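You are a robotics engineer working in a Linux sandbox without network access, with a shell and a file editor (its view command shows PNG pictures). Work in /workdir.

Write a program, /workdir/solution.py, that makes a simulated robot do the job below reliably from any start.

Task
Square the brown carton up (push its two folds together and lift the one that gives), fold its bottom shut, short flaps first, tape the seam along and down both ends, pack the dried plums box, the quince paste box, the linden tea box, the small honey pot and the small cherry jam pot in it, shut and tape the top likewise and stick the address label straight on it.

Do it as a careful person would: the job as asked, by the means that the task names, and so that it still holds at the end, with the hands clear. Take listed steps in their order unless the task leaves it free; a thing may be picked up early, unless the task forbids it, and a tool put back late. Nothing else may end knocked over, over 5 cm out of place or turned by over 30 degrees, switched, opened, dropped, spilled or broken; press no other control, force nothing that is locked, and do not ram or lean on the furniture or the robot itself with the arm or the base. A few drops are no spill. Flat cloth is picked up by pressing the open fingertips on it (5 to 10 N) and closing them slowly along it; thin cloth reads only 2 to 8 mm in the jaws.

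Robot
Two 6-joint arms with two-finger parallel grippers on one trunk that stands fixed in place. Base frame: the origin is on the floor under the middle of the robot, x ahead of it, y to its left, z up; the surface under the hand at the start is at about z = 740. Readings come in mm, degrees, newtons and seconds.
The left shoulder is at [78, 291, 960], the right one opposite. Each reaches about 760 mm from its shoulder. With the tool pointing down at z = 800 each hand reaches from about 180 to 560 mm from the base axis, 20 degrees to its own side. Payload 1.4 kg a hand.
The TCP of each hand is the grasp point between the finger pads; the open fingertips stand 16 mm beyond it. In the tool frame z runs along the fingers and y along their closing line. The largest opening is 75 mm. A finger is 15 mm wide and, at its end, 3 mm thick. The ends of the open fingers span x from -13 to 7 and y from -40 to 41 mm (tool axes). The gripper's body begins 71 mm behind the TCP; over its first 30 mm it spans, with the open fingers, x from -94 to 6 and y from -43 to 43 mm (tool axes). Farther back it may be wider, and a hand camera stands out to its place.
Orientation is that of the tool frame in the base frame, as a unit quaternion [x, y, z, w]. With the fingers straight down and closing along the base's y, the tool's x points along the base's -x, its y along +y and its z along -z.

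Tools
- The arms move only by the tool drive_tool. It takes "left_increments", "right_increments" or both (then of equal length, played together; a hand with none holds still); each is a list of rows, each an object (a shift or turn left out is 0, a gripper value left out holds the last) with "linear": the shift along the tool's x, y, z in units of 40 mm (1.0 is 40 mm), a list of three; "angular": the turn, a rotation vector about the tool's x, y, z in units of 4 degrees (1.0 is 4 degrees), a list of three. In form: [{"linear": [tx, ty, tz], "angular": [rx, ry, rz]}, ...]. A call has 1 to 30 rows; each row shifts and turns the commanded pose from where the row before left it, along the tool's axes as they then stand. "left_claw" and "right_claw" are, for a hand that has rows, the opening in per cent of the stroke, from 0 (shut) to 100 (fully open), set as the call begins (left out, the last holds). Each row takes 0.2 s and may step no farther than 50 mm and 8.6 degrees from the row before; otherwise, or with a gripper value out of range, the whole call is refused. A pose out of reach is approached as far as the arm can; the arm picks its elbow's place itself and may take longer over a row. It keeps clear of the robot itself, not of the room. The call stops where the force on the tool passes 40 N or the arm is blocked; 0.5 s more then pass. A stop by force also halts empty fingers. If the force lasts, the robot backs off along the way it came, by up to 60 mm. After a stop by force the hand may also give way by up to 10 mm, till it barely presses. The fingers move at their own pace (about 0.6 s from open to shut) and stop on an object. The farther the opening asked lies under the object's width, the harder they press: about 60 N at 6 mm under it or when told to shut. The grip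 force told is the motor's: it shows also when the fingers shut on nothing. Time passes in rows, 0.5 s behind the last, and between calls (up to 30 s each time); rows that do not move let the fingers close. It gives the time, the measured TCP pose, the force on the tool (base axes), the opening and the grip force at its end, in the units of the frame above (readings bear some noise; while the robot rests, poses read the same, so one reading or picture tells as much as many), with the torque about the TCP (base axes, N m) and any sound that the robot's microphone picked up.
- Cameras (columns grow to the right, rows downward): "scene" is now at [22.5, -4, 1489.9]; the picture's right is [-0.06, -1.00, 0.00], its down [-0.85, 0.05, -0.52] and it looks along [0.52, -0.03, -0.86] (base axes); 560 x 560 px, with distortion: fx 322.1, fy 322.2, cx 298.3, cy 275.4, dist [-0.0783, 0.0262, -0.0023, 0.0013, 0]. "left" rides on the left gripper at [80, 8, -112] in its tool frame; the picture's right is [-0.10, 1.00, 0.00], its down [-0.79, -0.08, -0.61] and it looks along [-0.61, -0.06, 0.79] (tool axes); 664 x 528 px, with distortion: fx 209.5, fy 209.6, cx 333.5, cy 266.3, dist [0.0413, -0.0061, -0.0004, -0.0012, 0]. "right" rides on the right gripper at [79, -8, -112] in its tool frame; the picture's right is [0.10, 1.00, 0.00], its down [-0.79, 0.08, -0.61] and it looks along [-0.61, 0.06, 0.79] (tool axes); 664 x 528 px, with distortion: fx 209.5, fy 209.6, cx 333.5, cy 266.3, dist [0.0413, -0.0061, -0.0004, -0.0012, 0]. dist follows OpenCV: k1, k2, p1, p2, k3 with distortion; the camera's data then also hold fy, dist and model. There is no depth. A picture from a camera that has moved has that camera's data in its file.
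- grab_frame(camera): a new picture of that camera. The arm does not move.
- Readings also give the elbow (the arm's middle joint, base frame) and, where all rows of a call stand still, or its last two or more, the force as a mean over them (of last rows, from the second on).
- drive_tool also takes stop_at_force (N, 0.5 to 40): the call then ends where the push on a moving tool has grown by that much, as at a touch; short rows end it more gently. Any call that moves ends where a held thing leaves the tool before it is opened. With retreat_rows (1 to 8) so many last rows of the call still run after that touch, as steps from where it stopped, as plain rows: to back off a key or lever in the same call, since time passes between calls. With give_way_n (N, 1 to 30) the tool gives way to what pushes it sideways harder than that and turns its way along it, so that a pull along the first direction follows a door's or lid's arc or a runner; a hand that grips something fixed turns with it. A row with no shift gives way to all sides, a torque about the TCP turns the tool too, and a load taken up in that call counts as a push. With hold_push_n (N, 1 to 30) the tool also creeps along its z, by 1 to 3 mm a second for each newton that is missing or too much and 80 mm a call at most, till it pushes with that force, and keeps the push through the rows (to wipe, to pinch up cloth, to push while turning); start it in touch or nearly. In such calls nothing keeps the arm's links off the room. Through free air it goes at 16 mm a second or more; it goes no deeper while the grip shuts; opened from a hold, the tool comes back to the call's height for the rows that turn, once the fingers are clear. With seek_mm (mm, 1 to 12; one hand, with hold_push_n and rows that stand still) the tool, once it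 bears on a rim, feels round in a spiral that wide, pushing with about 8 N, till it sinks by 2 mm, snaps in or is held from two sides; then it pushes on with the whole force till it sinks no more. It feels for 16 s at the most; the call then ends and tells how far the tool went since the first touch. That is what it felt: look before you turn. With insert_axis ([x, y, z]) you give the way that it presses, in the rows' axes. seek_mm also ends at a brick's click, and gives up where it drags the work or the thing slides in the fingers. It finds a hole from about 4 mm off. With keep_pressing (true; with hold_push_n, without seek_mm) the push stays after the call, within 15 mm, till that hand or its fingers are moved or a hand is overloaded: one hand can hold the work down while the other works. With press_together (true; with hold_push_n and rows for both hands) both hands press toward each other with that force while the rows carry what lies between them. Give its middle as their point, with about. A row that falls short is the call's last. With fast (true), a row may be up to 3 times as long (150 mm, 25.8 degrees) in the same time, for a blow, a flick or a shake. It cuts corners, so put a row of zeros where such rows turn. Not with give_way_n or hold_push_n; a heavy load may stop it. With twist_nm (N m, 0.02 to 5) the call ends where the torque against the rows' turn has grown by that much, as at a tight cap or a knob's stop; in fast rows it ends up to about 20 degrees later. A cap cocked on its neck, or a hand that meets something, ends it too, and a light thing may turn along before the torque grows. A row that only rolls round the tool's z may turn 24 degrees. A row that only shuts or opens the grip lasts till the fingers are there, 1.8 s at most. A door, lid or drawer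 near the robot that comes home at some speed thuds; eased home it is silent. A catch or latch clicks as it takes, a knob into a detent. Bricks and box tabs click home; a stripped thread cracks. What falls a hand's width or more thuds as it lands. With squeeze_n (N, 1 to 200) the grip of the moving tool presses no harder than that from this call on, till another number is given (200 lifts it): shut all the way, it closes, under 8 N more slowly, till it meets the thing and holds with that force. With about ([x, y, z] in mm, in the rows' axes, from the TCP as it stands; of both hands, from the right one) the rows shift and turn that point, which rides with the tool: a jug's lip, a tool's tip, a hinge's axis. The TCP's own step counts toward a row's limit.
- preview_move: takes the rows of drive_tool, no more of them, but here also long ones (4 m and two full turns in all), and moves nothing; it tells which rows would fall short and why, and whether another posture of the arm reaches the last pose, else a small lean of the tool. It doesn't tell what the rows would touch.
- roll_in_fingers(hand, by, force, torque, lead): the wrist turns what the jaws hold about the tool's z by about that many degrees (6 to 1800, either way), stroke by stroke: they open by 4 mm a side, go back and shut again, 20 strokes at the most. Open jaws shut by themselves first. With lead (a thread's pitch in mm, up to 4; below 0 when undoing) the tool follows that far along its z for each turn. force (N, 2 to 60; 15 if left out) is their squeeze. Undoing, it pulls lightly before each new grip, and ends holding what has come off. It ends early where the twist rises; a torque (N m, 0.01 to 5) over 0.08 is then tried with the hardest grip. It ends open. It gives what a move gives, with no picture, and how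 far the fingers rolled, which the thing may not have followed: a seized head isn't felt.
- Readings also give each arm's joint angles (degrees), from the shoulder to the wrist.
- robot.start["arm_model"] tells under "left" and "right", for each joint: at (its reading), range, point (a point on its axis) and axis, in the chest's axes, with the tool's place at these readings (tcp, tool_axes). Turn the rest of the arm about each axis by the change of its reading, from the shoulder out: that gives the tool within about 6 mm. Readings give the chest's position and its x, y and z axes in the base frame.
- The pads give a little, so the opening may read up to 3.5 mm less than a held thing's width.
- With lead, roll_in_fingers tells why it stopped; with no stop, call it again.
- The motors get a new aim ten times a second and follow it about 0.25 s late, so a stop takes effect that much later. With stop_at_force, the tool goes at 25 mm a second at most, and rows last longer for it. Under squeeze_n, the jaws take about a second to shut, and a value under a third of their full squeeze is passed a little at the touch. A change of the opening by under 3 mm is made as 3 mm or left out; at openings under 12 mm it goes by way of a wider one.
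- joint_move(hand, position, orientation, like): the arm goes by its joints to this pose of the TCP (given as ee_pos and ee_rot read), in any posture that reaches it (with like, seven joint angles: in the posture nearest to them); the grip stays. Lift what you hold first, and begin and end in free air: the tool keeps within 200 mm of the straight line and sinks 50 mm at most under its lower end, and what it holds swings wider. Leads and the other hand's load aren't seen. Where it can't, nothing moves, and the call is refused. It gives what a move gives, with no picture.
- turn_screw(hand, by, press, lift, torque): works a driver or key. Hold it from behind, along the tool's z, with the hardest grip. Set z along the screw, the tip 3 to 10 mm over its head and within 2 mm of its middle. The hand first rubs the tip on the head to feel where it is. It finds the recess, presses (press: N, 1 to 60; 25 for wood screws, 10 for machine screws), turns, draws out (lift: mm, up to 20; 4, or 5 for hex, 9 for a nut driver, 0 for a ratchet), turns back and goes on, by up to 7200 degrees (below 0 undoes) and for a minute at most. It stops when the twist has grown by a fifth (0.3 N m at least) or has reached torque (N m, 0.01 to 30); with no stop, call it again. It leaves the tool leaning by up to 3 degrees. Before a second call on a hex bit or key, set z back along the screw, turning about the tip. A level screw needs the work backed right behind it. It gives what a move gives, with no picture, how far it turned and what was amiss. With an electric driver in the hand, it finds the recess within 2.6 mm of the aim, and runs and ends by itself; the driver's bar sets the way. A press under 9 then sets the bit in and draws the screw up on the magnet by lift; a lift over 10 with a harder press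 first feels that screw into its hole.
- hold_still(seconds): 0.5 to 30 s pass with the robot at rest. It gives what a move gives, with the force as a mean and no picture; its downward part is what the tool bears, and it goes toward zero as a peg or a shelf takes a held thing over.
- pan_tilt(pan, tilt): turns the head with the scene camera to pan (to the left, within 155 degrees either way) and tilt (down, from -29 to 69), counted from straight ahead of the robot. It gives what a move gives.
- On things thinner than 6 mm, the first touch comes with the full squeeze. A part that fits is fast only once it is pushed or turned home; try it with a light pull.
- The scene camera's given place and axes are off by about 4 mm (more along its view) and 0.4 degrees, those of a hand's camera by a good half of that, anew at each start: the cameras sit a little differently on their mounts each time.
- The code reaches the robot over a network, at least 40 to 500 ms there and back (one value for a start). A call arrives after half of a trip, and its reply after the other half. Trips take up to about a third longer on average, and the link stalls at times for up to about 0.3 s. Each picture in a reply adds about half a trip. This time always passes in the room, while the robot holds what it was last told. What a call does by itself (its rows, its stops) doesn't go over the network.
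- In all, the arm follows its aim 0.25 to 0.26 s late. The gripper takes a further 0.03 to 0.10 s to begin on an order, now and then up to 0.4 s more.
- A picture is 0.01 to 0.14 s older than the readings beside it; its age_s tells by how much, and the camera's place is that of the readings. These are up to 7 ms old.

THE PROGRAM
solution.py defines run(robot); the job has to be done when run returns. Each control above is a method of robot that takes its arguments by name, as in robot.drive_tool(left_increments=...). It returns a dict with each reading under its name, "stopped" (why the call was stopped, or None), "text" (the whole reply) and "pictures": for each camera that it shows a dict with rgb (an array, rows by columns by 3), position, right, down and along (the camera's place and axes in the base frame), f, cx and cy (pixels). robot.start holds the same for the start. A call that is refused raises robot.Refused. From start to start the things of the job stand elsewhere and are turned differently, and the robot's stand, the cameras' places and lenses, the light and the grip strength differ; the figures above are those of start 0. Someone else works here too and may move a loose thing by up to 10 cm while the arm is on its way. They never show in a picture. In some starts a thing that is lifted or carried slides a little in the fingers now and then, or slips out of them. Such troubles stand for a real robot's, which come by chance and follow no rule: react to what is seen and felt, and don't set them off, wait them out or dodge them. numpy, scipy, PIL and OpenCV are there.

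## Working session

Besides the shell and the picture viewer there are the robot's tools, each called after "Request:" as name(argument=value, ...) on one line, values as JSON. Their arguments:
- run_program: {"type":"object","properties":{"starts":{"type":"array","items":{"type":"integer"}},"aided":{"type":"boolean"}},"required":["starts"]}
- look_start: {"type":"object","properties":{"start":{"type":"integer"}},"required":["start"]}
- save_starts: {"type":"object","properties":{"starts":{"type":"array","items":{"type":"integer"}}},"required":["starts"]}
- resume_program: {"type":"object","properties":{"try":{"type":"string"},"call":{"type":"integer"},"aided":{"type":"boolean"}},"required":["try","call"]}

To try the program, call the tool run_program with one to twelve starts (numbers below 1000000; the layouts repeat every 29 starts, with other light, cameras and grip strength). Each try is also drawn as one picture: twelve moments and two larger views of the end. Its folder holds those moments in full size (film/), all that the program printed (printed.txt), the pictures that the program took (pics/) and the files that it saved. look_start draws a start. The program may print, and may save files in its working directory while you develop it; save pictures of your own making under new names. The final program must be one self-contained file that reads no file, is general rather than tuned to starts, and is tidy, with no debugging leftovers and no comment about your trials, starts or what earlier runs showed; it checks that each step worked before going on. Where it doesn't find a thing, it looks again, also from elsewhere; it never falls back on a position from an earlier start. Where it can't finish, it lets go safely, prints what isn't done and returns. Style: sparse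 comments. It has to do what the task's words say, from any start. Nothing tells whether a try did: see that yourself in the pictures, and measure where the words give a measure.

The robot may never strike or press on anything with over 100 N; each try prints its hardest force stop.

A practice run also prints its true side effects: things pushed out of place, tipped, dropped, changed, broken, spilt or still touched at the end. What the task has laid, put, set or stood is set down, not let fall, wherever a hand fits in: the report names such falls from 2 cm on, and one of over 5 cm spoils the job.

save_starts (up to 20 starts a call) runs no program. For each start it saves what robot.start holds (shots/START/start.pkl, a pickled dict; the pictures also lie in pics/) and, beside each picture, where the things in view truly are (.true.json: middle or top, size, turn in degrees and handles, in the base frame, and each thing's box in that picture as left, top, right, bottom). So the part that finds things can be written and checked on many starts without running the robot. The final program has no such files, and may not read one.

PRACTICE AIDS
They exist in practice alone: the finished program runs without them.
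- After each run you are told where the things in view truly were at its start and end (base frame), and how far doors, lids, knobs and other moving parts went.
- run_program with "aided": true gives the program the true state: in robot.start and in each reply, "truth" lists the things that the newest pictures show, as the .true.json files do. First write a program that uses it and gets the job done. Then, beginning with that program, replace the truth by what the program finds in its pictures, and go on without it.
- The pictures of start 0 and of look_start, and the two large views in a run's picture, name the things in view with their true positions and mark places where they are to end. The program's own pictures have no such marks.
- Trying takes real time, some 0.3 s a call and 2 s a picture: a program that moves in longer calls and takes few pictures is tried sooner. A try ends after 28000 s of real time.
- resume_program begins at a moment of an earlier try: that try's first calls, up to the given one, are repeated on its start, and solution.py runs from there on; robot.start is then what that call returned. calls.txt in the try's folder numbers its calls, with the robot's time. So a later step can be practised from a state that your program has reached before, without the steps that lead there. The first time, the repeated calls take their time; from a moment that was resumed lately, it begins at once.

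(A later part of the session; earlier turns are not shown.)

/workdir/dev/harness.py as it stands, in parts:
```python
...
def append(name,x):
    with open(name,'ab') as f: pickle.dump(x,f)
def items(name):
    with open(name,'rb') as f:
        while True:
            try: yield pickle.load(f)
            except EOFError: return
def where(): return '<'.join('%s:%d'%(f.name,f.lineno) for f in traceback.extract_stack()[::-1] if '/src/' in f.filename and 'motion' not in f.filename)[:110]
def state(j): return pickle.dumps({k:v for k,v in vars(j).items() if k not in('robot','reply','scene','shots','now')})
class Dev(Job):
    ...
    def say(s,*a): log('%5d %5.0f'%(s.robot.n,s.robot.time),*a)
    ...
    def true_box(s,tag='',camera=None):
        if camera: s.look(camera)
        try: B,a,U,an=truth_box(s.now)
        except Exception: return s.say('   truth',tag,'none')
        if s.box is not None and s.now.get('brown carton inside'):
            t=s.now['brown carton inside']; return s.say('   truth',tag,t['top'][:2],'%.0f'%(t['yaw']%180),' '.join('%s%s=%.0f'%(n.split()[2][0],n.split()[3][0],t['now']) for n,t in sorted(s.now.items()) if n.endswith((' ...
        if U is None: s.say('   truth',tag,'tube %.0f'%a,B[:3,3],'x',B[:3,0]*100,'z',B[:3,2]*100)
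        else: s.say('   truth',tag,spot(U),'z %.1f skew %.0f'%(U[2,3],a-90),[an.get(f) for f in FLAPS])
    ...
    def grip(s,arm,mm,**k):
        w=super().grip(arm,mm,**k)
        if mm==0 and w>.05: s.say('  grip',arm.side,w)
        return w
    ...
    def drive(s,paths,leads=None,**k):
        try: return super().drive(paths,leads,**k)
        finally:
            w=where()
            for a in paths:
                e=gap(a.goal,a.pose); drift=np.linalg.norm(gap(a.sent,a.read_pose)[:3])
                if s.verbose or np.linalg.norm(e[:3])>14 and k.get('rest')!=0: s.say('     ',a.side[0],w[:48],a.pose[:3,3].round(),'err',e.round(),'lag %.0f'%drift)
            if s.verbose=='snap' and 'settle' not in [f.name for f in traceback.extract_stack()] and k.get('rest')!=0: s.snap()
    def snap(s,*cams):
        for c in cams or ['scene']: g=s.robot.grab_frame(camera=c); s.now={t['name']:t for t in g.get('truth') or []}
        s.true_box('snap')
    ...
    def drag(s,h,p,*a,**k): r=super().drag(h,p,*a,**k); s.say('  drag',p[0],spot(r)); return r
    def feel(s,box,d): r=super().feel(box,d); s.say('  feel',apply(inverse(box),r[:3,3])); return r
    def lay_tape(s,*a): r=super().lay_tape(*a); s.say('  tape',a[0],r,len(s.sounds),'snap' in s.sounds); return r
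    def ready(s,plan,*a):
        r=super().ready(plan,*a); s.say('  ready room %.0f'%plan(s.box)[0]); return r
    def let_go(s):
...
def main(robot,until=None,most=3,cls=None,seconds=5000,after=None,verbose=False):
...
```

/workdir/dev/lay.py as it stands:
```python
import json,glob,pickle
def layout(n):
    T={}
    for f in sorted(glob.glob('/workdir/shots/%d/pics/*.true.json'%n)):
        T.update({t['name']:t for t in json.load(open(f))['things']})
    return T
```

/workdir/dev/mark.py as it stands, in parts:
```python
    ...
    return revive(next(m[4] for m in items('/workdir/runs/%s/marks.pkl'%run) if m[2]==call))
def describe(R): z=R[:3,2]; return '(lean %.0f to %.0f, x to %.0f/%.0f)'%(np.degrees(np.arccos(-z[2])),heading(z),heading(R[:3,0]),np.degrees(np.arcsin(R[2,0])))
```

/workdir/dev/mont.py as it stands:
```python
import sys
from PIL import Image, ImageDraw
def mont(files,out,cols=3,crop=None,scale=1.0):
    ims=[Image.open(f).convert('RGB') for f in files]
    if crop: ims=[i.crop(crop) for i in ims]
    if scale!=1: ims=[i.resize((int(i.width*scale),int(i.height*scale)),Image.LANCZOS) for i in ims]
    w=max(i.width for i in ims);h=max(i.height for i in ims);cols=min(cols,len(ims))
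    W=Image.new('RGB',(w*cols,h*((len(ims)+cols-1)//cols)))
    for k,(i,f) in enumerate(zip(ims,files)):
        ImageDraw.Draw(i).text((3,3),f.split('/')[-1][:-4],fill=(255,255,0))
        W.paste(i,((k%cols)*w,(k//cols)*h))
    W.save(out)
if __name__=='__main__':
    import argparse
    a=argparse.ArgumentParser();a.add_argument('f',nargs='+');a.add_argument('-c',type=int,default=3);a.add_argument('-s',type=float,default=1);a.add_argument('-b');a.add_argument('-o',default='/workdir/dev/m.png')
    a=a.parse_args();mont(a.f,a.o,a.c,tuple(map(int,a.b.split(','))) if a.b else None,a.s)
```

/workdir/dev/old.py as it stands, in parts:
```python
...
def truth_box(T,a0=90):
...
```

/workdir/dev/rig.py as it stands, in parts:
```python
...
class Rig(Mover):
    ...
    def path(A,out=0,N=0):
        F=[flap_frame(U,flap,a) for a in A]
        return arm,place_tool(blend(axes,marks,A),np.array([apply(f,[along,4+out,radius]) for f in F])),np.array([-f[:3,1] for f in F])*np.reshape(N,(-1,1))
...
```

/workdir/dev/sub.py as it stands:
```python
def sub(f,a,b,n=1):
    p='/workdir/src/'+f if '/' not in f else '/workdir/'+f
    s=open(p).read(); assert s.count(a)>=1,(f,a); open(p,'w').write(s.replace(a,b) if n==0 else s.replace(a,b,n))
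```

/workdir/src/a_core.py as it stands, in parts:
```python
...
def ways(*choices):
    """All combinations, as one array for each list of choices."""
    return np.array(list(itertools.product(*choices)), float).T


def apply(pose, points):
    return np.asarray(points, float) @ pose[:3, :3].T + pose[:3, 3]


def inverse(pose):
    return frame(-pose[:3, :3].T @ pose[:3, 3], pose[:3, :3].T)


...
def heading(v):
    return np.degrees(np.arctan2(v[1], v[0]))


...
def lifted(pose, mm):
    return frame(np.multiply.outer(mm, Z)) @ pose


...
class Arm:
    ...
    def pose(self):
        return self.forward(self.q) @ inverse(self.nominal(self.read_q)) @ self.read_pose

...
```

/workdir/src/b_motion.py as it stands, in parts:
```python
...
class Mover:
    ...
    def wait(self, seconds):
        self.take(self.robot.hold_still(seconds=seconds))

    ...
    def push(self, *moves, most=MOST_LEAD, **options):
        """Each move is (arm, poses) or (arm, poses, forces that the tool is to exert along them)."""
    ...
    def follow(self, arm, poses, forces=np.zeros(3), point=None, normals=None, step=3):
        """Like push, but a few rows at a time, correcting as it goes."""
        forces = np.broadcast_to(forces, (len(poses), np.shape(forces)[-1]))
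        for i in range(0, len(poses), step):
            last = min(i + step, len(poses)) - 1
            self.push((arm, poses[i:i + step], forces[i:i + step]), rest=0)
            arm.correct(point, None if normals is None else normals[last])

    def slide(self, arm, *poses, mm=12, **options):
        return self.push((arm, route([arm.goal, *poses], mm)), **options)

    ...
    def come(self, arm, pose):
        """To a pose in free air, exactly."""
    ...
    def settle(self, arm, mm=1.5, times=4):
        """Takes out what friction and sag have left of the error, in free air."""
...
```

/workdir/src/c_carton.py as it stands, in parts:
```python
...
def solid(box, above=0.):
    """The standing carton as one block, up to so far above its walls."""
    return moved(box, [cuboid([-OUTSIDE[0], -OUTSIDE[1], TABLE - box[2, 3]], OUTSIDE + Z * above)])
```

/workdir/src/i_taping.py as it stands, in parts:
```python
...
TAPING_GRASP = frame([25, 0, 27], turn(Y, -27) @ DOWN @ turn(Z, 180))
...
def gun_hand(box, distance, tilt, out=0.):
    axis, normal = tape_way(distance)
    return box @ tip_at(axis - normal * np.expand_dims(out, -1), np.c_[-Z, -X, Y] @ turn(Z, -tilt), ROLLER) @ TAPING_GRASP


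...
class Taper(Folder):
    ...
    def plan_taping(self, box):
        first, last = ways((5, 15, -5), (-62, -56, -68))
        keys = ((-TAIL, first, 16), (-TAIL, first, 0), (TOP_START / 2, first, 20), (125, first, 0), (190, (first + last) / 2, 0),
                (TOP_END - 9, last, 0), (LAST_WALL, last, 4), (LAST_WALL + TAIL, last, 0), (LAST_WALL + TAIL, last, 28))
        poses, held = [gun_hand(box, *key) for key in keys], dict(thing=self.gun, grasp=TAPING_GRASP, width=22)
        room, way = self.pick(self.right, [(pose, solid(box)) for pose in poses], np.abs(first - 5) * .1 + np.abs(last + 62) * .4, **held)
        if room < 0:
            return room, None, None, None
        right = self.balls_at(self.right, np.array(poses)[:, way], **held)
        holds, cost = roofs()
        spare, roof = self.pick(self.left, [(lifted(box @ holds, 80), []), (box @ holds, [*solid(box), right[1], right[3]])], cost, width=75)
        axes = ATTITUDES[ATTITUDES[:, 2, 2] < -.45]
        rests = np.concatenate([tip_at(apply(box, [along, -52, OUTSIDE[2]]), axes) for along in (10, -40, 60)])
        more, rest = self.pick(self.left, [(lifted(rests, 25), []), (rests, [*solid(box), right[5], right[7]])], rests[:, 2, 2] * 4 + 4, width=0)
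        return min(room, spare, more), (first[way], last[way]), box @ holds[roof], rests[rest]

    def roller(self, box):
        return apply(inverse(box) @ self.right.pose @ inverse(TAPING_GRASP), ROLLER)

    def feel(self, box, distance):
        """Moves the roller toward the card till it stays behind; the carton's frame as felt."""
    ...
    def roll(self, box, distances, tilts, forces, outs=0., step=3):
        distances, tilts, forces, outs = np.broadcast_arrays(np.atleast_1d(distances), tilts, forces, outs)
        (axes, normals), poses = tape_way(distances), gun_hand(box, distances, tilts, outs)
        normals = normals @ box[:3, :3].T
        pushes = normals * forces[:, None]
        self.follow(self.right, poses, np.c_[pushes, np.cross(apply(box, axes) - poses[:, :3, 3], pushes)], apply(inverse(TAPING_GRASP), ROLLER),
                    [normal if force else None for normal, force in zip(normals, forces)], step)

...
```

View /workdir/dev/m.png

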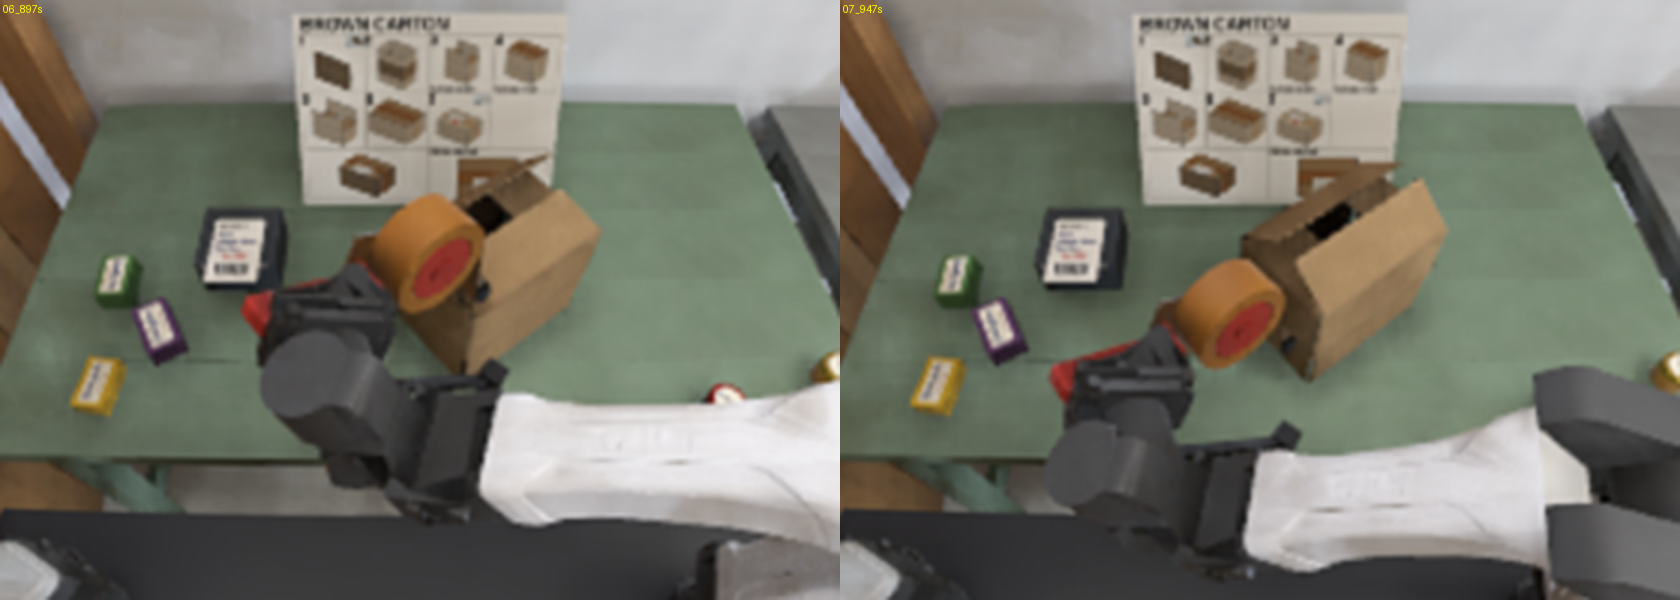

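```bash
cd /workdir; python3 - <<'E'
import sys; sys.path.insert(0,'dev')
from sub import sub
sub('src/i_taping.py','''ways((5, 15, -5), (-62''','''ways((5, 10, 15), (-62''')
sub('dev/harness.py','''    def lay_tape(s,*a)''','''    def follow(s,arm,poses,forces,point,normals,step):
        o=[]
        for i in range(0,len(poses),step):
            k=slice(i,i+step); n=len(s.sounds); super().follow(arm,poses[k],forces[k],point,normals[k],step)
            o.append('(%.0f,%.0f,%.0f)'%tuple(s.roller(s.box))+''.join(x[0].upper() for x in s.sounds[n:]))
        if s.verbose=='tape':
            s.say('   roll %.1f'%np.linalg.norm(forces[-1,:3]),*o)
            if len(poses)>9:
                s.snap(); t=s.now.get('red tape gun'); G=arm.pose@inverse(TAPING_GRASP)
                if t: s.say('   gun true-est',s.box[:3,:3].T@(t['centre']-apply(G,[66.7,17.7,29])))
    def lay_tape(s,*a)''')
sub('dev/harness.py','''if s.verbose or np''','''if s.verbose in(True,'snap') or np''')
sub('dev/harness.py','''    def feel(s,box,d): r=super().feel(box,d); s.say('  feel',apply(inverse(box),r[:3,3])); return r''','''    def feel(s,box,d):
        r=super().feel(box,d); s.say('  feel',apply(inverse(box),r[:3,3]),'left',apply(inverse(box),apply(s.left.pose,TIP)),describe(s.left.pose),s.left.lead)
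        if s.verbose=='tape': s.snap()
        return r''')
sub('dev/harness.py','''def where()''','''def describe(R): z=R[:3,2]; return '(lean %.0f to %.0f, x to %.0f/%.0f)'%(np.degrees(np.arccos(-z[2])),heading(z),heading(R[:3,0]),np.degrees(np.arcsin(R[2,0])))
def where()''')
sub('dev/harness.py','''        try: B,a,U,an=truth_box(s.now)
        except Exception: return s.say('   truth',tag,'none')
        if s.box is not None and s.now.get('brown carton inside'):
            t=s.now['brown carton inside']; return s.say('   truth',tag,t['top'][:2],'%.0f'%(t['yaw']%180),' '.join('%s%s=%.0f'%(n.split()[2][0],n.split()[3][0],t['now']) for n,t in sorted(s.now.items()) if n.endswith(('flap','wall'))))
''','''        fl=' '.join('%s%s=%.0f'%(n.split()[2][0],n.split()[3][0],t['now']) for n,t in sorted(s.now.items()) if n.endswith(('flap','wall')) and 'now' in t)
        if s.box is not None and s.now.get('brown carton inside'):
            t=s.now['brown carton inside']; return s.say('   truth',tag,t['top'][:2],'%.0f'%(t['yaw']%180),fl)
        try: B,a,U,an=truth_box(s.now)
        except Exception: return s.say('   truth',tag,fl)
''')
E
cat > solution.py <<'E'
import sys; sys.path[:0]=['/workdir/src','/workdir/dev']
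from harness import *
def run(robot): main(robot, until='stick', most=0, verbose='tape')
E
```

```text
(no output)
```

Request:
resume_program(try="085_start12", call=406, aided=true)

```text
start 12: the program ran to its end; ended at 1040 s after 149 calls; force stops 0; side effects: none; picture: runs/086_start12/film.png
truly, at the start (base frame, mm): brown carton middle [440.0, 25.0, 742.0], turned -90.0 degrees; dried plums box middle [327.0, 244.0, 758.0], turned 77.0 degrees; brown carton inside top [395.0, 25.0, 818.0], turned -90.0 degrees; quince paste box middle [357.0, 420.0, 754.0], turned -6.0 degrees; linden tea box middle [530.0, 435.0, 760.0], turned -176.0 degrees; small honey pot middle [483.0, -488.0, 761.0], turned 83.0 degrees; small cherry jam pot middle [563.0, -473.0, 761.0], turned 130.0 degrees; address label middle [550.0, 240.0, 815.0], turned -90.0 degrees; red tape gun middle [456.0, -341.0, 769.0], turned 2.0 degrees; brown carton left bottom flap middle [355.0, 60.0, 748.0], turned to 0.0 degrees (shut 90.0, open 0.0); brown carton front bottom flap middle [351.0, 25.0, 742.0], turned to 0.0 degrees (shut 90.0, open 0.0); brown carton left wall middle [440.0, 60.0, 748.0], turned to 2.0 degrees (shut 90.0, open 0.0); brown carton right bottom flap middle [355.0, -160.0, 744.0], turned to -0.0 degrees (shut 90.0, open 0.0); brown carton left top flap middle [525.0, 60.0, 748.0], turned to 0.0 degrees (shut 90.0, open 0.0); brown carton back bottom flap middle [351.0, -125.0, 751.0], turned to 0.0 degrees (shut 90.0, open 0.0); label feeder middle [576.0, 240.0, 777.0], turned -90.0 degrees
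truly, at the end (base frame, mm): brown carton middle [221.0, 155.0, 866.0], turned -57.0 degrees; dried plums box middle [444.0, 350.0, 758.0], turned 30.0 degrees; brown carton inside top [285.0, 196.0, 911.0], turned -57.0 degrees; quince paste box middle [357.0, 420.0, 754.0], turned -6.0 degrees; linden tea box middle [530.0, 435.0, 760.0], turned -176.0 degrees; small honey pot middle [365.0, -619.0, 761.0], turned -8.0 degrees; small cherry jam pot middle [318.0, -439.0, 761.0], turned 40.0 degrees; address label middle [550.0, 240.0, 815.0], turned -90.0 degrees; brown carton left bottom flap middle [246.0, 255.0, 914.0], turned to 88.8 degrees (shut 90.0, open 0.0); brown carton back bottom flap middle [328.0, 216.0, 940.0], turned to 53.1 degrees (shut 90.0, open 0.0); brown carton front bottom flap middle [246.0, 171.0, 940.0], turned to 53.1 degrees (shut 90.0, open 0.0); brown carton back wall middle [354.0, 232.0, 866.0], turned to 92.6 degrees (shut 90.0, open 0.0); red tape gun middle [418.0, -483.0, 769.0], turned 26.0 degrees
truly, parts that move: brown carton left bottom flap turns from 90 (shut) to 0 (open) degrees: 0 at the start, 0 to 90 on the way, 88.8 at the end; brown carton front bottom flap turns from 90 (shut) to 0 (open) degrees: 0 at the start, 0 to 90.3 on the way, 53.1 at the end; brown carton left wall turns from 90 (shut) to 0 (open) degrees: 2 at the start, 2 to 90 on the way, 89.6 at the end; brown carton right bottom flap turns from 90 (shut) to 0 (open) degrees: -0 at the start, -0 to 90 on the way, 90 at the end; brown carton left top flap turns from 90 (shut) to 0 (open) degrees: 0 at the start, 0 to 0.8 on the way, 0.6 at the end; brown carton back bottom flap turns from 90 (shut) to 0 (open) degrees: 0 at the start, 0 to 90.3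 on the way, 53.1 at the end; brown carton back wall turns from 90 (shut) to 0 (open) degrees: 90.8 at the start, 90.1 to 92.6 on the way, 92.6 at the end; brown carton front top flap turns from 90 (shut) to 0 (open) degrees: -0.5 at the start, -1 to 1.2 on the way, -1 at the end
GAVE UP at tape the bottom; troubles 1; sim 1037 s, real 377 s
```

```bash
cd /workdir; cut -c1-250 runs/086*/log.txt
```

```text
resumed /workdir/runs/085_start12/marks.pkl 406
  407   769 MARK 13 tape the bottom
  408   769   box [ 493.9 -141.4  133.6] [88, 88, 35, 39] expected [ 493.9 -141.5  133.6] [88, 88, 35, 39]
  408   769    truth  [491.0, -140.0] 133 
  408   769   carry [ 493.9 -141.4  133.6] [ 430. -135.  132.]
  420   794   grip left 2.6
  429   812   box [ 435.2 -135.4  133. ] [88, 87, 35, 39] expected [ 430. -135.  132.] [88, 88, 35, 39]
  429   812    truth  [433.0, -134.0] 132 
  429   812   ready room 12
  429   812   see tape gun [ 364.4 -523.2   21.5] err [ 3.6 -0.9  0.5]
  434   823   confirm tape gun moved [-0.2  1.4  0.1] err [3.4 0.5 0.6]
  440   832   grip right 22.0
  462   877   feel [0.  0.  0.3] left [68.1 -2.8 54.7] (lean 27 to -45, x to 133/-27) [ 0.1  7.   4.7  8.5 -0.2 -0. ]
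  463   877    truth snap [433.0, -134.0] 132 bb=89 fb=90 ft=1 lb=90 lt=1 lw=90
  469   891   feel [-3.8  0.   0. ] left [68.1 -2.7 54.4] (lean 27 to -45, x to 133/-27) [ 0.1  7.   4.7  8.5 -0.2 -0. ]
  470   891    truth snap [433.0, -134.0] 132 bb=89 fb=90 ft=1 lb=90 lt=1 lw=90 rb=90
  471   893    roll 4.0 (-122,1,9)
  475   899    roll 4.0 (-121,2,14) (-121,3,23) (-121,3,31) (-121,2,43)
  476   899    truth snap [433.0, -134.0] 132 bb=89 fb=90 ft=1 lb=90 lt=1 lw=90 rb=90
  476   899    gun true-est [-2.3  5.1  2.9]
  477   901    roll 0.0 (-127,1,45)
  480   905    roll 0.0 (-137,-6,60) (-125,-0,63) (-111,-2,66)
  485   911    roll 4.0 (-110,-1,66) (-110,-1,66) (-111,-1,65) (-111,-0,64) (-114,2,61)
  490   919    roll 6.0 (-123,17,35) (-120,16,40) (-106,10,51) (-90,3,60) (-80,-1,64)
  491   919    truth snap [408.0, -107.0] 132 bb=89 fb=90 ft=1 lb=90 lt=1 lw=90 rb=90
  491   919    gun true-est [-4.9  5.4  4.7]
  492   922       l lean_on:68<lay_tape:119<tape_up:152<attempt:192 [366. -56. 943.] err [-23.  30.  12.   5.   4.   0.] lag 40
   TEXT 496 heard: snap
  501   940    roll 6.0 (89,53,43)S (64,38,35) (63,30,30) (73,24,32) (94,11,36) (114,1,38)
  502   940    truth snap [293.8 103.  135.8] z 866.1 skew -0 [87.3, 87.0, 52.1, 47.0]
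  502   940    gun true-est [2.7 2.9 3.5]
  503   942    roll 1.0 (101,1,56)
  510   956       l lay_tape:129<tape_up:152<attempt:192 [467. -82. 943.] err [ 3. -2. 18. -1. -1.  1.] lag 36
  512   960    roll 0.0 (101,-0,61)
  515   964    roll 0.0 (118,-4,64) (118,3,54) (116,3,40)
  520   969    roll 4.0 (116,3,38) (117,1,36) (116,2,34) (112,3,34) (105,11,33)
  525   976    roll 4.0 (98,17,29) (98,17,28) (96,17,24) (94,18,20) (90,21,13)
  526   976    truth snap [293.1  93.8 130.7] z 866.1 skew 0 [90.0, None, 80.5, 90.3]
  526   976    gun true-est [3.3 3.4 2.4]
  528   979    roll 0.0 (91,20,11) (95,19,7)
  530   982    roll 0.0 (106,16,13) (119,19,23)
  532   986       l lay_tape:138<tape_up:152<attempt:192 [470. -78. 952.] err [  6.   1. -13.   1.  -0.   1.] lag 18
  534   993   tape (np.float64(5.0), np.float64(-56.0)) False 1 True
  534   993   put tape gun [ 364.4 -523.2   21.5]
  535   996       r put_down:99<tape_up:155<attempt:192 [ 223.  100. 1039.] err [-21.  27. -14.   6.   5.   5.] lag 31
  545  1025 MARK 13 tape the bottom
  552  1037 TROUBLE Trouble('the carton is not in view') seek:109<locate:236<see_box:258<tape_up:143<attempt:192
  555  1037    truth snap [285.0, 196.0] 123 bb=53 bw=93 fb=53 lb=89
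  555  1037 END GAVE UP at tape the bottom
```

```bash
cd /workdir; ls runs/086*/pics/*.png | tr '\n' ' ' | sed 's/runs.086_start12.pics.//g'; python3 dev/mont.py -c 3 -b 200,150,480,380 -s 2 $(ls runs/086*/pics/*scene.png | sed -n '4,8p;10p')
```

```text
466_scene.png 488_scene.png 493_right.png 523_scene.png 530_scene.png 536_scene.png 551_scene.png 562_scene.png 586_scene.png 609_scene.png 611_scene.png 613_scene.png 614_left.png 615_right.png 616_scene.png 
```

View /workdir/dev/m.png

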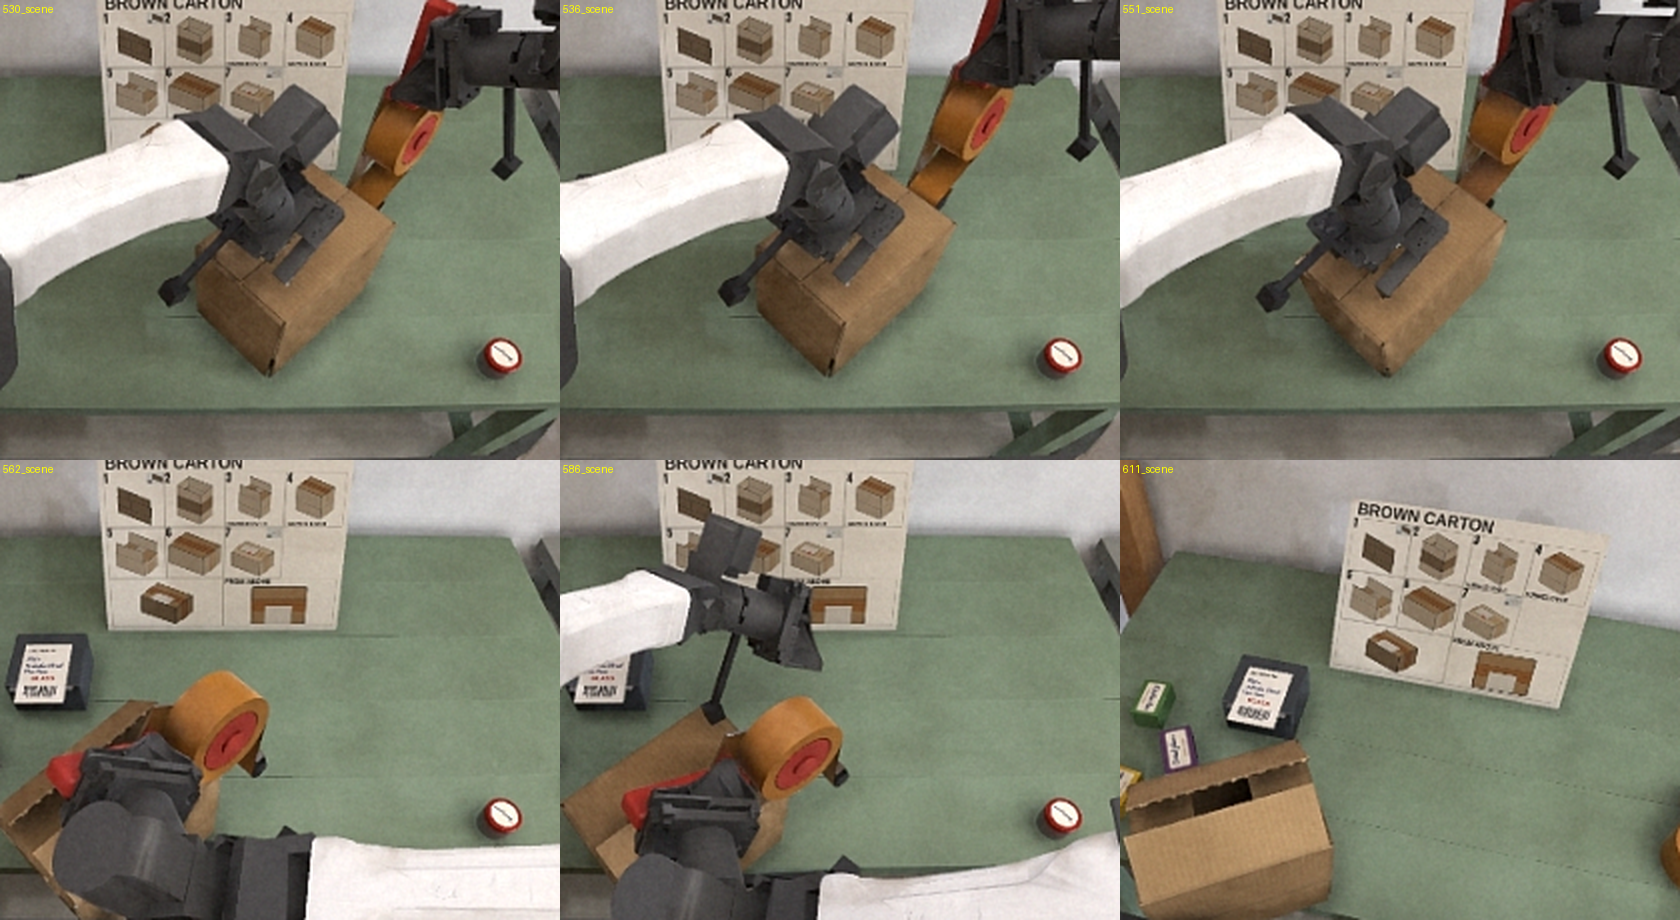

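```bash
cd /workdir; cat > solution.py <<'E'
import sys; sys.path[:0]=['/workdir/src','/workdir/dev']
from harness import *
class T(Dev):
    def g(s,tag):
        s.wait(.5); s.snap(); t=s.now.get('red tape gun'); arm=s.right; G=arm.pose@inverse(TAPING_GRASP); R=s.box[:3,:3].T
        s.say(tag,'roller',s.roller(s.box),'true-est',R@(t['centre']-apply(G,[66.7,17.7,29])),'yaw',t['yaw'],'F',R@s.reply['right_ft_force'],'gx',R@G[:3,0]*57.3,'lead',arm.lead,'bias',arm.bias,'err',arm.sent_q-arm.read_q)
    def lay_tape(self,tilts,roof,rest):
        box, left, right, (first, last), heard = self.box, self.left, self.right, tilts, []
        self.grip(left, 75); self.come(left, lifted(roof, 80)); heights = np.arange(75, -1, -5)
        self.push((left, lifted(roof, heights), np.outer(np.interp(heights, [0, 45, 55], [20, 6, 0]), -Z)))
        self.blocks['carton'] = solid(box)
        self.come(right, gun_hand(box, TOP_START + 25, first, 16)); self.g('free top')
        self.slide(right, *gun_hand(box, np.array([TOP_START + 25, TOP_START / 2, -10, -TAIL]), first, [16, 20, 16, 16]), mm=8)
        self.settle(right); self.g('free wall')
        self.roll(box,-TAIL,first,0,[12,8,4,0],step=2); self.g('0N')
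        d=-TAIL
        for F in 2,4,6,8:
            self.roll(box,d,first,[F-1,F]); self.g('%dN'%F); self.roll(box,d+np.arange(1,4)*3,first,F); d+=9
        self.roll(box,d,first,[6,4,2,0],step=2); self.roll(box,d,first,0,[4,8])
        self.roll(box,np.linspace(d,TOP_START+25,12),first,0,10); self.roll(box,TOP_START+25,first,0,[6,3,0]); d=TOP_START+25; self.g('0N')
        for F in 2,4,6,8:
            self.roll(box,d,first,[F-1,F]); self.g('%dN'%F); self.roll(box,d+np.arange(1,4)*5,first,F); d+=15
        self.roll(box,d,first,[6,4,2,0],step=2); self.slide(right,lifted(right.goal,40)); self.snap('right','left','scene')
        raise StopIteration
def run(robot): main(robot, until='stick', most=0, verbose='tape', cls=T)
E
```

```text
(no output)
```

Request:
resume_program(try="085_start12", call=406, aided=true)

```text
start 12: the program ran to its end; ended at 947 s after 112 calls; force stops 0; side effects: sk parcel back bottom is still touched; sk parcel front bottom is still touched; sk tape gun is still touched; picture: runs/087_start12/film.png
truly, at the start (base frame, mm): brown carton middle [440.0, 25.0, 742.0], turned -90.0 degrees; dried plums box middle [327.0, 244.0, 758.0], turned 77.0 degrees; brown carton inside top [395.0, 25.0, 818.0], turned -90.0 degrees; quince paste box middle [357.0, 420.0, 754.0], turned -6.0 degrees; linden tea box middle [530.0, 435.0, 760.0], turned -176.0 degrees; small honey pot middle [483.0, -488.0, 761.0], turned 83.0 degrees; small cherry jam pot middle [563.0, -473.0, 761.0], turned 130.0 degrees; address label middle [550.0, 240.0, 815.0], turned -90.0 degrees; red tape gun middle [456.0, -341.0, 769.0], turned 2.0 degrees; brown carton left bottom flap middle [355.0, 60.0, 748.0], turned to 0.0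 degrees (shut 90.0, open 0.0); brown carton front bottom flap middle [351.0, 25.0, 742.0], turned to 0.0 degrees (shut 90.0, open 0.0); brown carton left wall middle [440.0, 60.0, 748.0], turned to 2.0 degrees (shut 90.0, open 0.0); brown carton right bottom flap middle [355.0, -160.0, 744.0], turned to -0.0 degrees (shut 90.0, open 0.0); brown carton left top flap middle [525.0, 60.0, 748.0], turned to 0.0 degrees (shut 90.0, open 0.0); brown carton back bottom flap middle [351.0, -125.0, 751.0], turned to 0.0 degrees (shut 90.0, open 0.0); label feeder middle [576.0, 240.0, 777.0], turned -90.0 degrees
truly, at the end (base frame, mm): brown carton middle [379.0, -183.0, 866.0], turned -48.0 degrees; dried plums box middle [444.0, 350.0, 758.0], turned 30.0 degrees; brown carton inside top [436.0, -131.0, 911.0], turned -48.0 degrees; small honey pot middle [365.0, -619.0, 761.0], turned -8.0 degrees; small cherry jam pot middle [318.0, -439.0, 761.0], turned 40.0 degrees; address label middle [550.0, 240.0, 815.0], turned -90.0 degrees; brown carton left bottom flap middle [386.0, -77.0, 913.0], turned to 90.0 degrees (shut 90.0, open 0.0); red tape gun middle [485.0, -206.0, 1099.0], turned 173.0 degrees; brown carton front bottom flap middle [407.0, -157.0, 917.0], turned to 89.9 degrees (shut 90.0, open 0.0); brown carton left wall middle [361.0, -48.0, 866.0], turned to 89.8 degrees (shut 90.0, open 0.0); brown carton back bottom flap middle [465.0, -105.0, 917.0], turned to 90.3 degrees (shut 90.0, open 0.0); brown carton back wall middle [493.0, -79.0, 866.0], turned to 90.2 degrees (shut 90.0, open 0.0); brown carton right bottom flap middle [486.0, -185.0, 913.0], turned to 90.0 degrees (shut 90.0, open 0.0); brown carton left top flap middle [361.0, -49.0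, 781.0], turned to 0.8 degrees (shut 90.0, open 0.0); brown carton front top flap middle [378.0, -184.0, 778.0], turned to -2.1 degrees (shut 90.0, open 0.0); brown carton right wall middle [512.0, -213.0, 866.0], turned to 89.8 degrees (shut 90.0, open 0.0)
truly, parts that move: brown carton left bottom flap turns from 90 (shut) to 0 (open) degrees: 0 at the start, 0 to 90 on the way, 90 at the end; brown carton front bottom flap turns from 90 (shut) to 0 (open) degrees: 0 at the start, 0 to 90.3 on the way, 89.9 at the end; brown carton left wall turns from 90 (shut) to 0 (open) degrees: 2 at the start, 2 to 89.8 on the way, 89.8 at the end; brown carton right bottom flap turns from 90 (shut) to 0 (open) degrees: -0 at the start, -0 to 90 on the way, 90 at the end; brown carton left top flap turns from 90 (shut) to 0 (open) degrees: 0 at the start, 0 to 0.8 on the way, 0.8 at the end; brown carton back bottom flap turns from 90 (shut) to 0 (open) degrees: 0 at the start, 0 to 90.3 on the way, 90.3 at the end; brown carton back wall turns from 90 (shut) to 0 (open) degrees: 90.8 at the start, 90.2 to 90.8 on the way, 90.2 at the end; brown carton back top flap turns from 90 (shut) to 0 (open) degrees: 0.5 at the start, -0.2 to 0.5 on the way, -0.2 at the end
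GAVE UP at tape the bottom; troubles 0; sim 945 s, real 304 s
```

```bash
cd /workdir; cut -c1-260 runs/087*/log.txt | grep -v "truth" | sed 's/  */ /g' | tail -n +9
```

```text
 434 825 confirm tape gun moved [-0.2 1.4 0.1] err [3.3 0.5 0.5]
 442 838 grip right 21.8
 461 876 free top roller [-87.5 1.9 81.1] true-est [1.1 4.2 1.7] yaw 171.0 F [-0.6 0. -7. ] gx [ 5.1 0.2 -57.1] lead [0. 0. 0. 0. 0. 0.] bias [ 0. -0.3 0.3 0. 0. 0. ] err [-0.2 -2.7 -1.9 -2.7 -0.5 0.4]
 465 884 free wall roller [-139.4 -0.2 5.5] true-est [1.8 3.5 1.4] yaw 169.0 F [-6.9 -5.2 -2.4] gx [ 5.2 -0. -57.1] lead [0. 0. 0. 0. 0. 0.] bias [ 0. -0.5 0.3 0. 0. 0. ] err [-0.3 -2.9 -0.4 -1.9 -0.5 0.1]
 467 887 roll 0.0 (-134,0,7) (-126,-1,5)
 469 888 0N roller [-126.8 -0.9 5.6] true-est [-0.7 5.6 1.7] yaw 170.0 F [-7.7 -3.5 -0.3] gx [ 4.7 -0.2 -57.1] lead [0. 0. 0. 0. 0. 0.] bias [ 0.2 -0.4 0.2 0.4 0.2 -0.1] err [ 0.3 -3. -0.2 -4.1 -0.4 0.4]
 470 890 roll 2.0 (-122,-1,6)
 472 891 2N roller [-121.7 -1. 5.6] true-est [-2. 5.2 1.5] yaw 170.0 F [-5. -1.4 -4.2] gx [ 5.5 -0.1 -57. ] lead [ 0.6 0.1 0.4 3. -2.5 2.3] bias [ 0. -0.2 -0.1 0.9 -0. -0.5] err [ 0.8 -2.6 -0.3 -0.5 -2.6 2.3]
 473 894 roll 2.0 (-122,1,14)
 474 895 roll 4.0 (-120,1,16)
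 476 896 4N roller [-119.9 1.6 16.6] true-est [-2.7 5.9 1.8] yaw 173.0 F [-2.5 0.8 -7.5] gx [ 5.6 0.4 -57. ] lead [ 1.1 0.2 0.7 5.9 -5. 4.6] bias [-0.2 0.2 -0.4 1.1 -1. -1.1] err [ 1.1 -1.9 -1.5 3.9 -5.7 4.4]
 477 898 roll 4.0 (-120,1,26)
 478 899 roll 6.0 (-118,2,27)
 480 901 6N roller [-118.2 1.6 27. ] true-est [-3.4 6.6 2.6] yaw 174.0 F [-2.8 1.3 -6.4] gx [ 5.8 0.4 -57. ] lead [ 1.7 0.2 1.1 8.9 -7.5 7. ] bias [-0.4 0.9 0.1 0.2 -1.9 -1.2] err [ 1.5 -0.5 -0.7 6.4 -8.5 6.7]
 481 903 roll 6.0 (-118,2,27)
 482 904 roll 8.0 (-115,3,28)
 484 905 8N roller [-114.6 3.1 28.3] true-est [-5.8 6.6 2.6] yaw 175.0 F [-1. 3.1 -8.6] gx [ 6.9 1. -56.9] lead [ 2.1 0.3 1.3 11. -9.2 8.6] bias [-0.7 0.5 -0.2 0.3 -2.8 -1.4] err [ 1.8 0.2 -0.9 8.6 -10.7 8.2]
 485 907 roll 8.0 (-113,4,38)
 487 910 roll 0.0 (-118,4,38) (-124,1,41)
 488 911 roll 0.0 (-128,-3,48)
 492 917 roll 0.0 (-135,-7,56) (-124,2,69) (-107,-1,74) (-90,-1,74)
 493 917 gun true-est [-1.7 6. 2. ]
 494 919 roll 0.0 (-91,-3,71)
 496 921 0N roller [-92.3 -4.9 70.8] true-est [-1.1 5.8 2. ] yaw 168.0 F [-5.8 -4.2 1.2] gx [ 4.2 -1.1 -57.1] lead [0. 0. 0. 0. 0. 0.] bias [ 0. 0.2 0.5 0.5 0.1 -0.1] err [ 0.2 -2.3 0.1 -3.7 -0.3 0.1]
 497 922 roll 2.0 (-92,-5,68)
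 499 924 2N roller [-91.9 -5.1 67.6] true-est [-0.6 5.6 2.3] yaw 168.0 F [-3.3 -1.9 -0.5] gx [ 4.3 -0.9 -57.1] lead [ 0. 0.6 0.5 1.2 0.9 -0.5] bias [-0. 0.3 0.2 1.3 -0.1 -0.3] err [ 0.2 -1.4 0.2 -1.6 0.4 -0.5]
 500 926 roll 2.0 (-78,-5,66)
 501 927 roll 4.0 (-76,-2,64)
 503 928 4N roller [-75.6 -2.5 63.7] true-est [-0.8 5.5 3.7] yaw 170.0 F [-4.5 -4.2 2.3] gx [ 4.8 -0.3 -57.1] lead [ 0. 1.2 1. 2.5 1.8 -1.1] bias [ 0. 0.1 0. 2.3 -0.1 -0.2] err [ 0.2 -1.1 0.5 0.4 1.1 -0.7]
 504 930 roll 4.0 (-61,3,64)
 505 932 roll 6.0 (-60,3,63)
 507 933 6N roller [-60.1 3.2 63.2] true-est [-0.4 5.4 4.1] yaw 175.0 F [-5.4 -2.7 4.9] gx [ 4.7 0.4 -57.1] lead [ 0. 1.7 1.5 3.8 2.6 -1.6] bias [ 0.1 0.2 0.3 1.6 -0.5 0.5] err [ 0.4 -0.3 1.3 0.7 1.6 -0.2]
 508 935 roll 6.0 (-44,3,63)
 509 937 roll 8.0 (-44,3,63)
 511 938 8N roller [-43.7 2.8 62.6] true-est [-0.6 5.9 5. ] yaw 173.0 F [-2. -0.3 5.3] gx [ 4.9 0.3 -57.1] lead [ 0. 2.3 2.1 5.3 3.4 -2.2] bias [ 0.1 0.6 0.1 1.3 -1.2 0.4] err [ 0.3 0.6 1.5 1.7 1.7 -0.9]
 512 940 roll 8.0 (-32,-0,62)
 514 943 roll 0.0 (-29,-1,64) (-29,-2,65)
 518 945 END GAVE UP at tape the bottom
```

```bash
cd /workdir; f=$(ls runs/087*/pics/*scene.png | tail -1); echo $f; ls runs/071*/pics | head -20 | tr '\n' ' '; python3 dev/mont.py -c 2 -b 280,130,460,330 -s 4 $f $(ls runs/087*/pics/*scene.png | tail -3 | head -1); grep -l "heard" runs/0[78]*/log.txt; grep -h heard runs/07[7-9]*/log.txt | head
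```

```text
runs/087_start12/pics/579_scene.png
1011_scene.json 1011_scene.png 1026_scene.json 1026_scene.png 1055_scene.json 1055_scene.png 1070_scene.json 1070_scene.png 1092_scene.json 1092_scene.png 874_scene.json 874_scene.png 883_scene.json 883_scene.png 886_scene.json 886_scene.png 889_scene.json 889_scene.png 897_scene.json 897_scene.png runs/071_start12/log.txt
runs/086_start12/log.txt
```

View /workdir/dev/m.png

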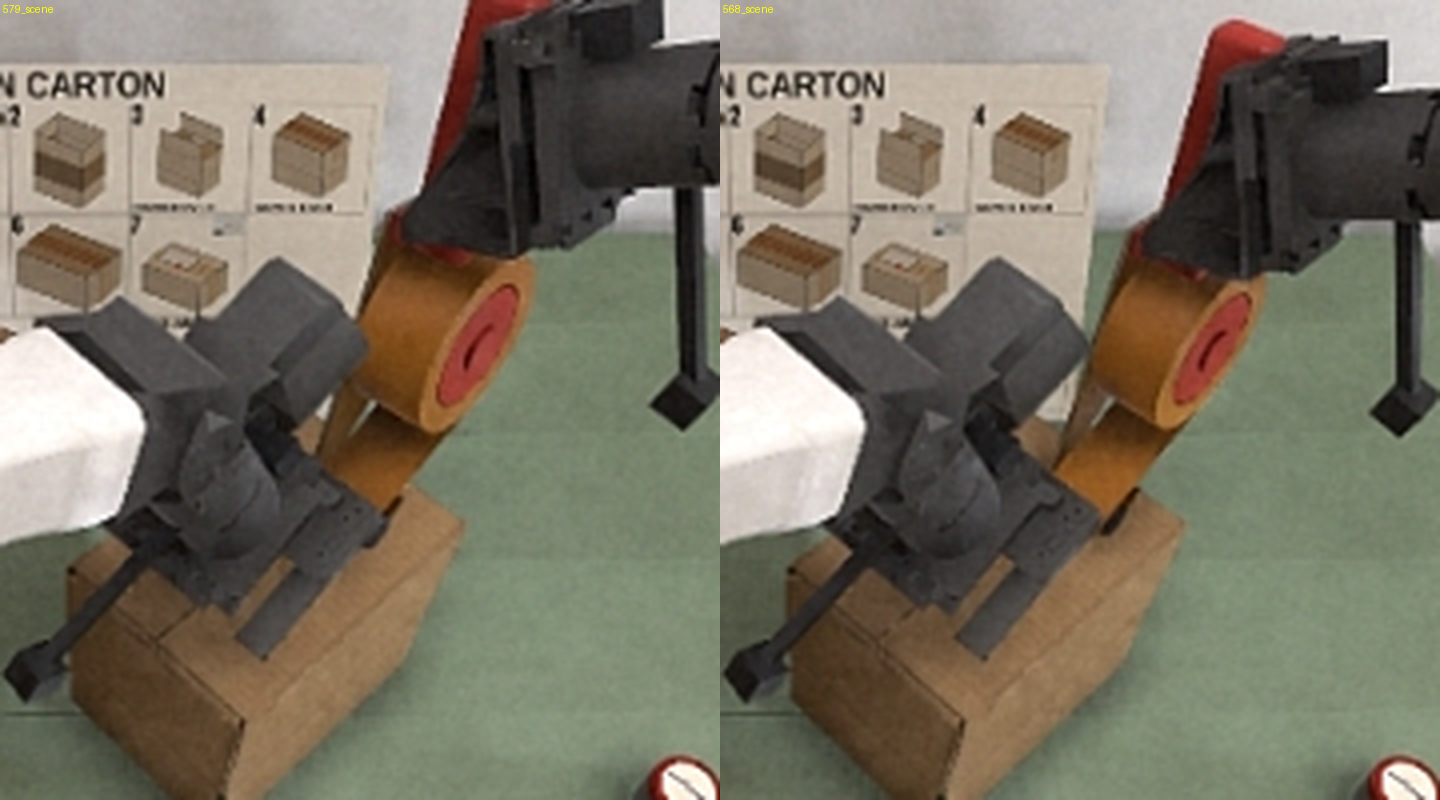

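```bash
cd /workdir; python3 dev/mont.py -c 3 -b 260,130,440,330 -s 3 runs/071*/pics/{1011,1026,1092}_scene.png; grep -n "def drive" -A22 dev/rig.py | cut -c1-200; grep -n "def grip" -A6 dev/rig.py | cut -c1-200
```

```text
48:    def drive(s,paths,leads=None,**k):
49-        n=max(map(len,paths.values())); B={}
50-        for a in s.arms.values():
51-            B[a]=a.balls(np.array(padded(paths.get(a,[a.aim]),n))-a.offset+np.array(padded((leads or {}).get(a,[a.lead]),n)))
52-        o=['%s self %.0f'%(a.side,d) for a in paths for d in[s.self_room(B[a]).min()] if d<0]
53-        d=ball_distance(*B.values()).min(); o+=['arms %.0f'%d]*int(d<30)
54-        for a in paths:
55-            b=a.balls(paths[a])
56-            o+=['%s %s %.0f'%(a.side,nm,d) for nm,bl in s.blocks.items() if nm not in('carton','table',*SLOTS) for d in [min(box_distance(b,*x).min() for x in bl)] if d<3]
57-        if o: (print if s.dry else log)('WARN line',[f for f in traceback.extract_stack() if f.filename.endswith('solution.py')][-1].lineno,*o)
58-        ok=super().drive(paths,leads,**k)
59-        if not ok: s.keep(s.reply)
60-        return ok
61-    def grip(s,a,mm,**k):
62-        if s.dry: a.width=mm
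63-        w=super().grip(a,mm,**k); log(a.side,'grip',w); return w
64-    def force(s,a):
65-        lag=a.sent_q-a.read_q-a.rub*DEADBAND*.7; M=np.degrees(a.jacobian(a.q)[1][:3].T/1000/STIFFNESS[:,None])/DEADBAND[:,None]
66-        return np.linalg.lstsq(M,lag/DEADBAND,rcond=None)[0]
67-    def rep(s,*arms):
68-        for a in arms: log('  ',a.side,'at',a.pose[:3,3],'err',gap(a.goal,a.pose),'F',s.force(a),'w',a.width)
69-    def wait(s,t): s.take(s.robot.hold_still(seconds=t))
70-    def look(s,c):
61:    def grip(s,a,mm,**k):
62-        if s.dry: a.width=mm
63-        w=super().grip(a,mm,**k); log(a.side,'grip',w); return w
64-    def force(s,a):
65-        lag=a.sent_q-a.read_q-a.rub*DEADBAND*.7; M=np.degrees(a.jacobian(a.q)[1][:3].T/1000/STIFFNESS[:,None])/DEADBAND[:,None]
66-        return np.linalg.lstsq(M,lag/DEADBAND,rcond=None)[0]
67-    def rep(s,*arms):
```

View /workdir/dev/m.png

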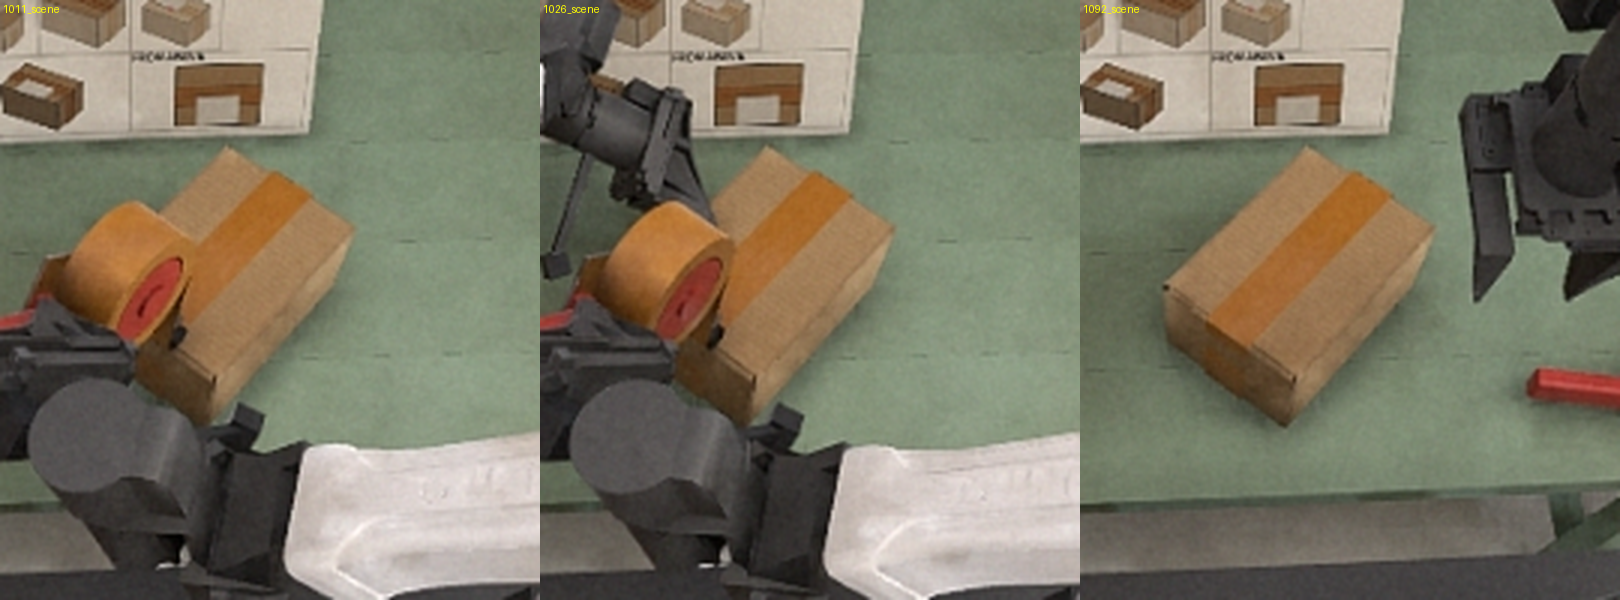

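```bash
cd /workdir; export OMP_NUM_THREADS=1; grep offsets runs/078*/log.txt; grep -n "def over" -A14 dev/ds.py | cut -c1-220; ls runs/087*/pics | tail -6; cat runs/087*/pics/577_right.json | head -c 700
```

```text
30:def over(v,blocks,tint=None,reach=3,scale=1,crop=None,**k):
31-    """picture with the model's outline (cyan), found edges (red) and hidden parts (blue)"""
32-    im=np.clip(v.rgb-6,0,255).astype('u1'); im[v.clear<.5]=im[v.clear<.5]//2+np.array([0,0,70],'u1')
33-    P=v.project(outline(blocks,v.pose[:3,3],3)[0]) if blocks else np.zeros((0,2)); o=np.zeros(2)
34-    if crop:
35-        C=np.clip(P,0,660); m=(C.min(0)+C.max(0))/2; r=max(np.ptp(C,axis=0).max()*.6,15); o=np.round(m-r); n=int(2*r); scale=crop/n
36-        im=np.array(Image.fromarray(im).crop([*o.astype(int),*(o+n).astype(int)]))
37-    im=cv2.resize(im,(crop,crop),interpolation=cv2.INTER_CUBIC) if crop else cv2.resize(im,None,fx=scale,fy=scale,interpolation=cv2.INTER_AREA if scale<1 else cv2.INTER_CUBIC)
38-    def dots(P,c,r):
39-        for p in ((P-o+.5)*scale-.5).round().astype(int): cv2.circle(im,tuple(int(x) for x in np.clip(p,-9,9999)),r,c,-1)
40-    dots(P,(0,255,255),0)
41-    if tint: dots(find_edges(v,blocks,tint,reach,**k)[2],(255,0,0),1)
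42-    return im
43-def sheet(ims,cols,out='/workdir/dev/m.png'):
44-    h=max(i.shape[0] for i in ims); w=max(i.shape[1] for i in ims); W=np.zeros((h*-(-len(ims)//cols),w*min(cols,len(ims)),3),'u1')
577_right.json
577_right.png
578_left.json
578_left.png
579_scene.json
579_scene.png
{"position": [399.8, -292.2, 1120.7], "right": [-0.7518, 0.6564, -0.0628], "down": [-0.1436, -0.07, 0.9872], "along": [0.6436, 0.7511, 0.1468], "f": 209.5, "cx": 333.5, "cy": 266.3, "fy": 209.6, "dist": [0.0413, -0.0061, -0.0004, -0.0012, 0], "model": "radial", "age_s": 0.025}
```

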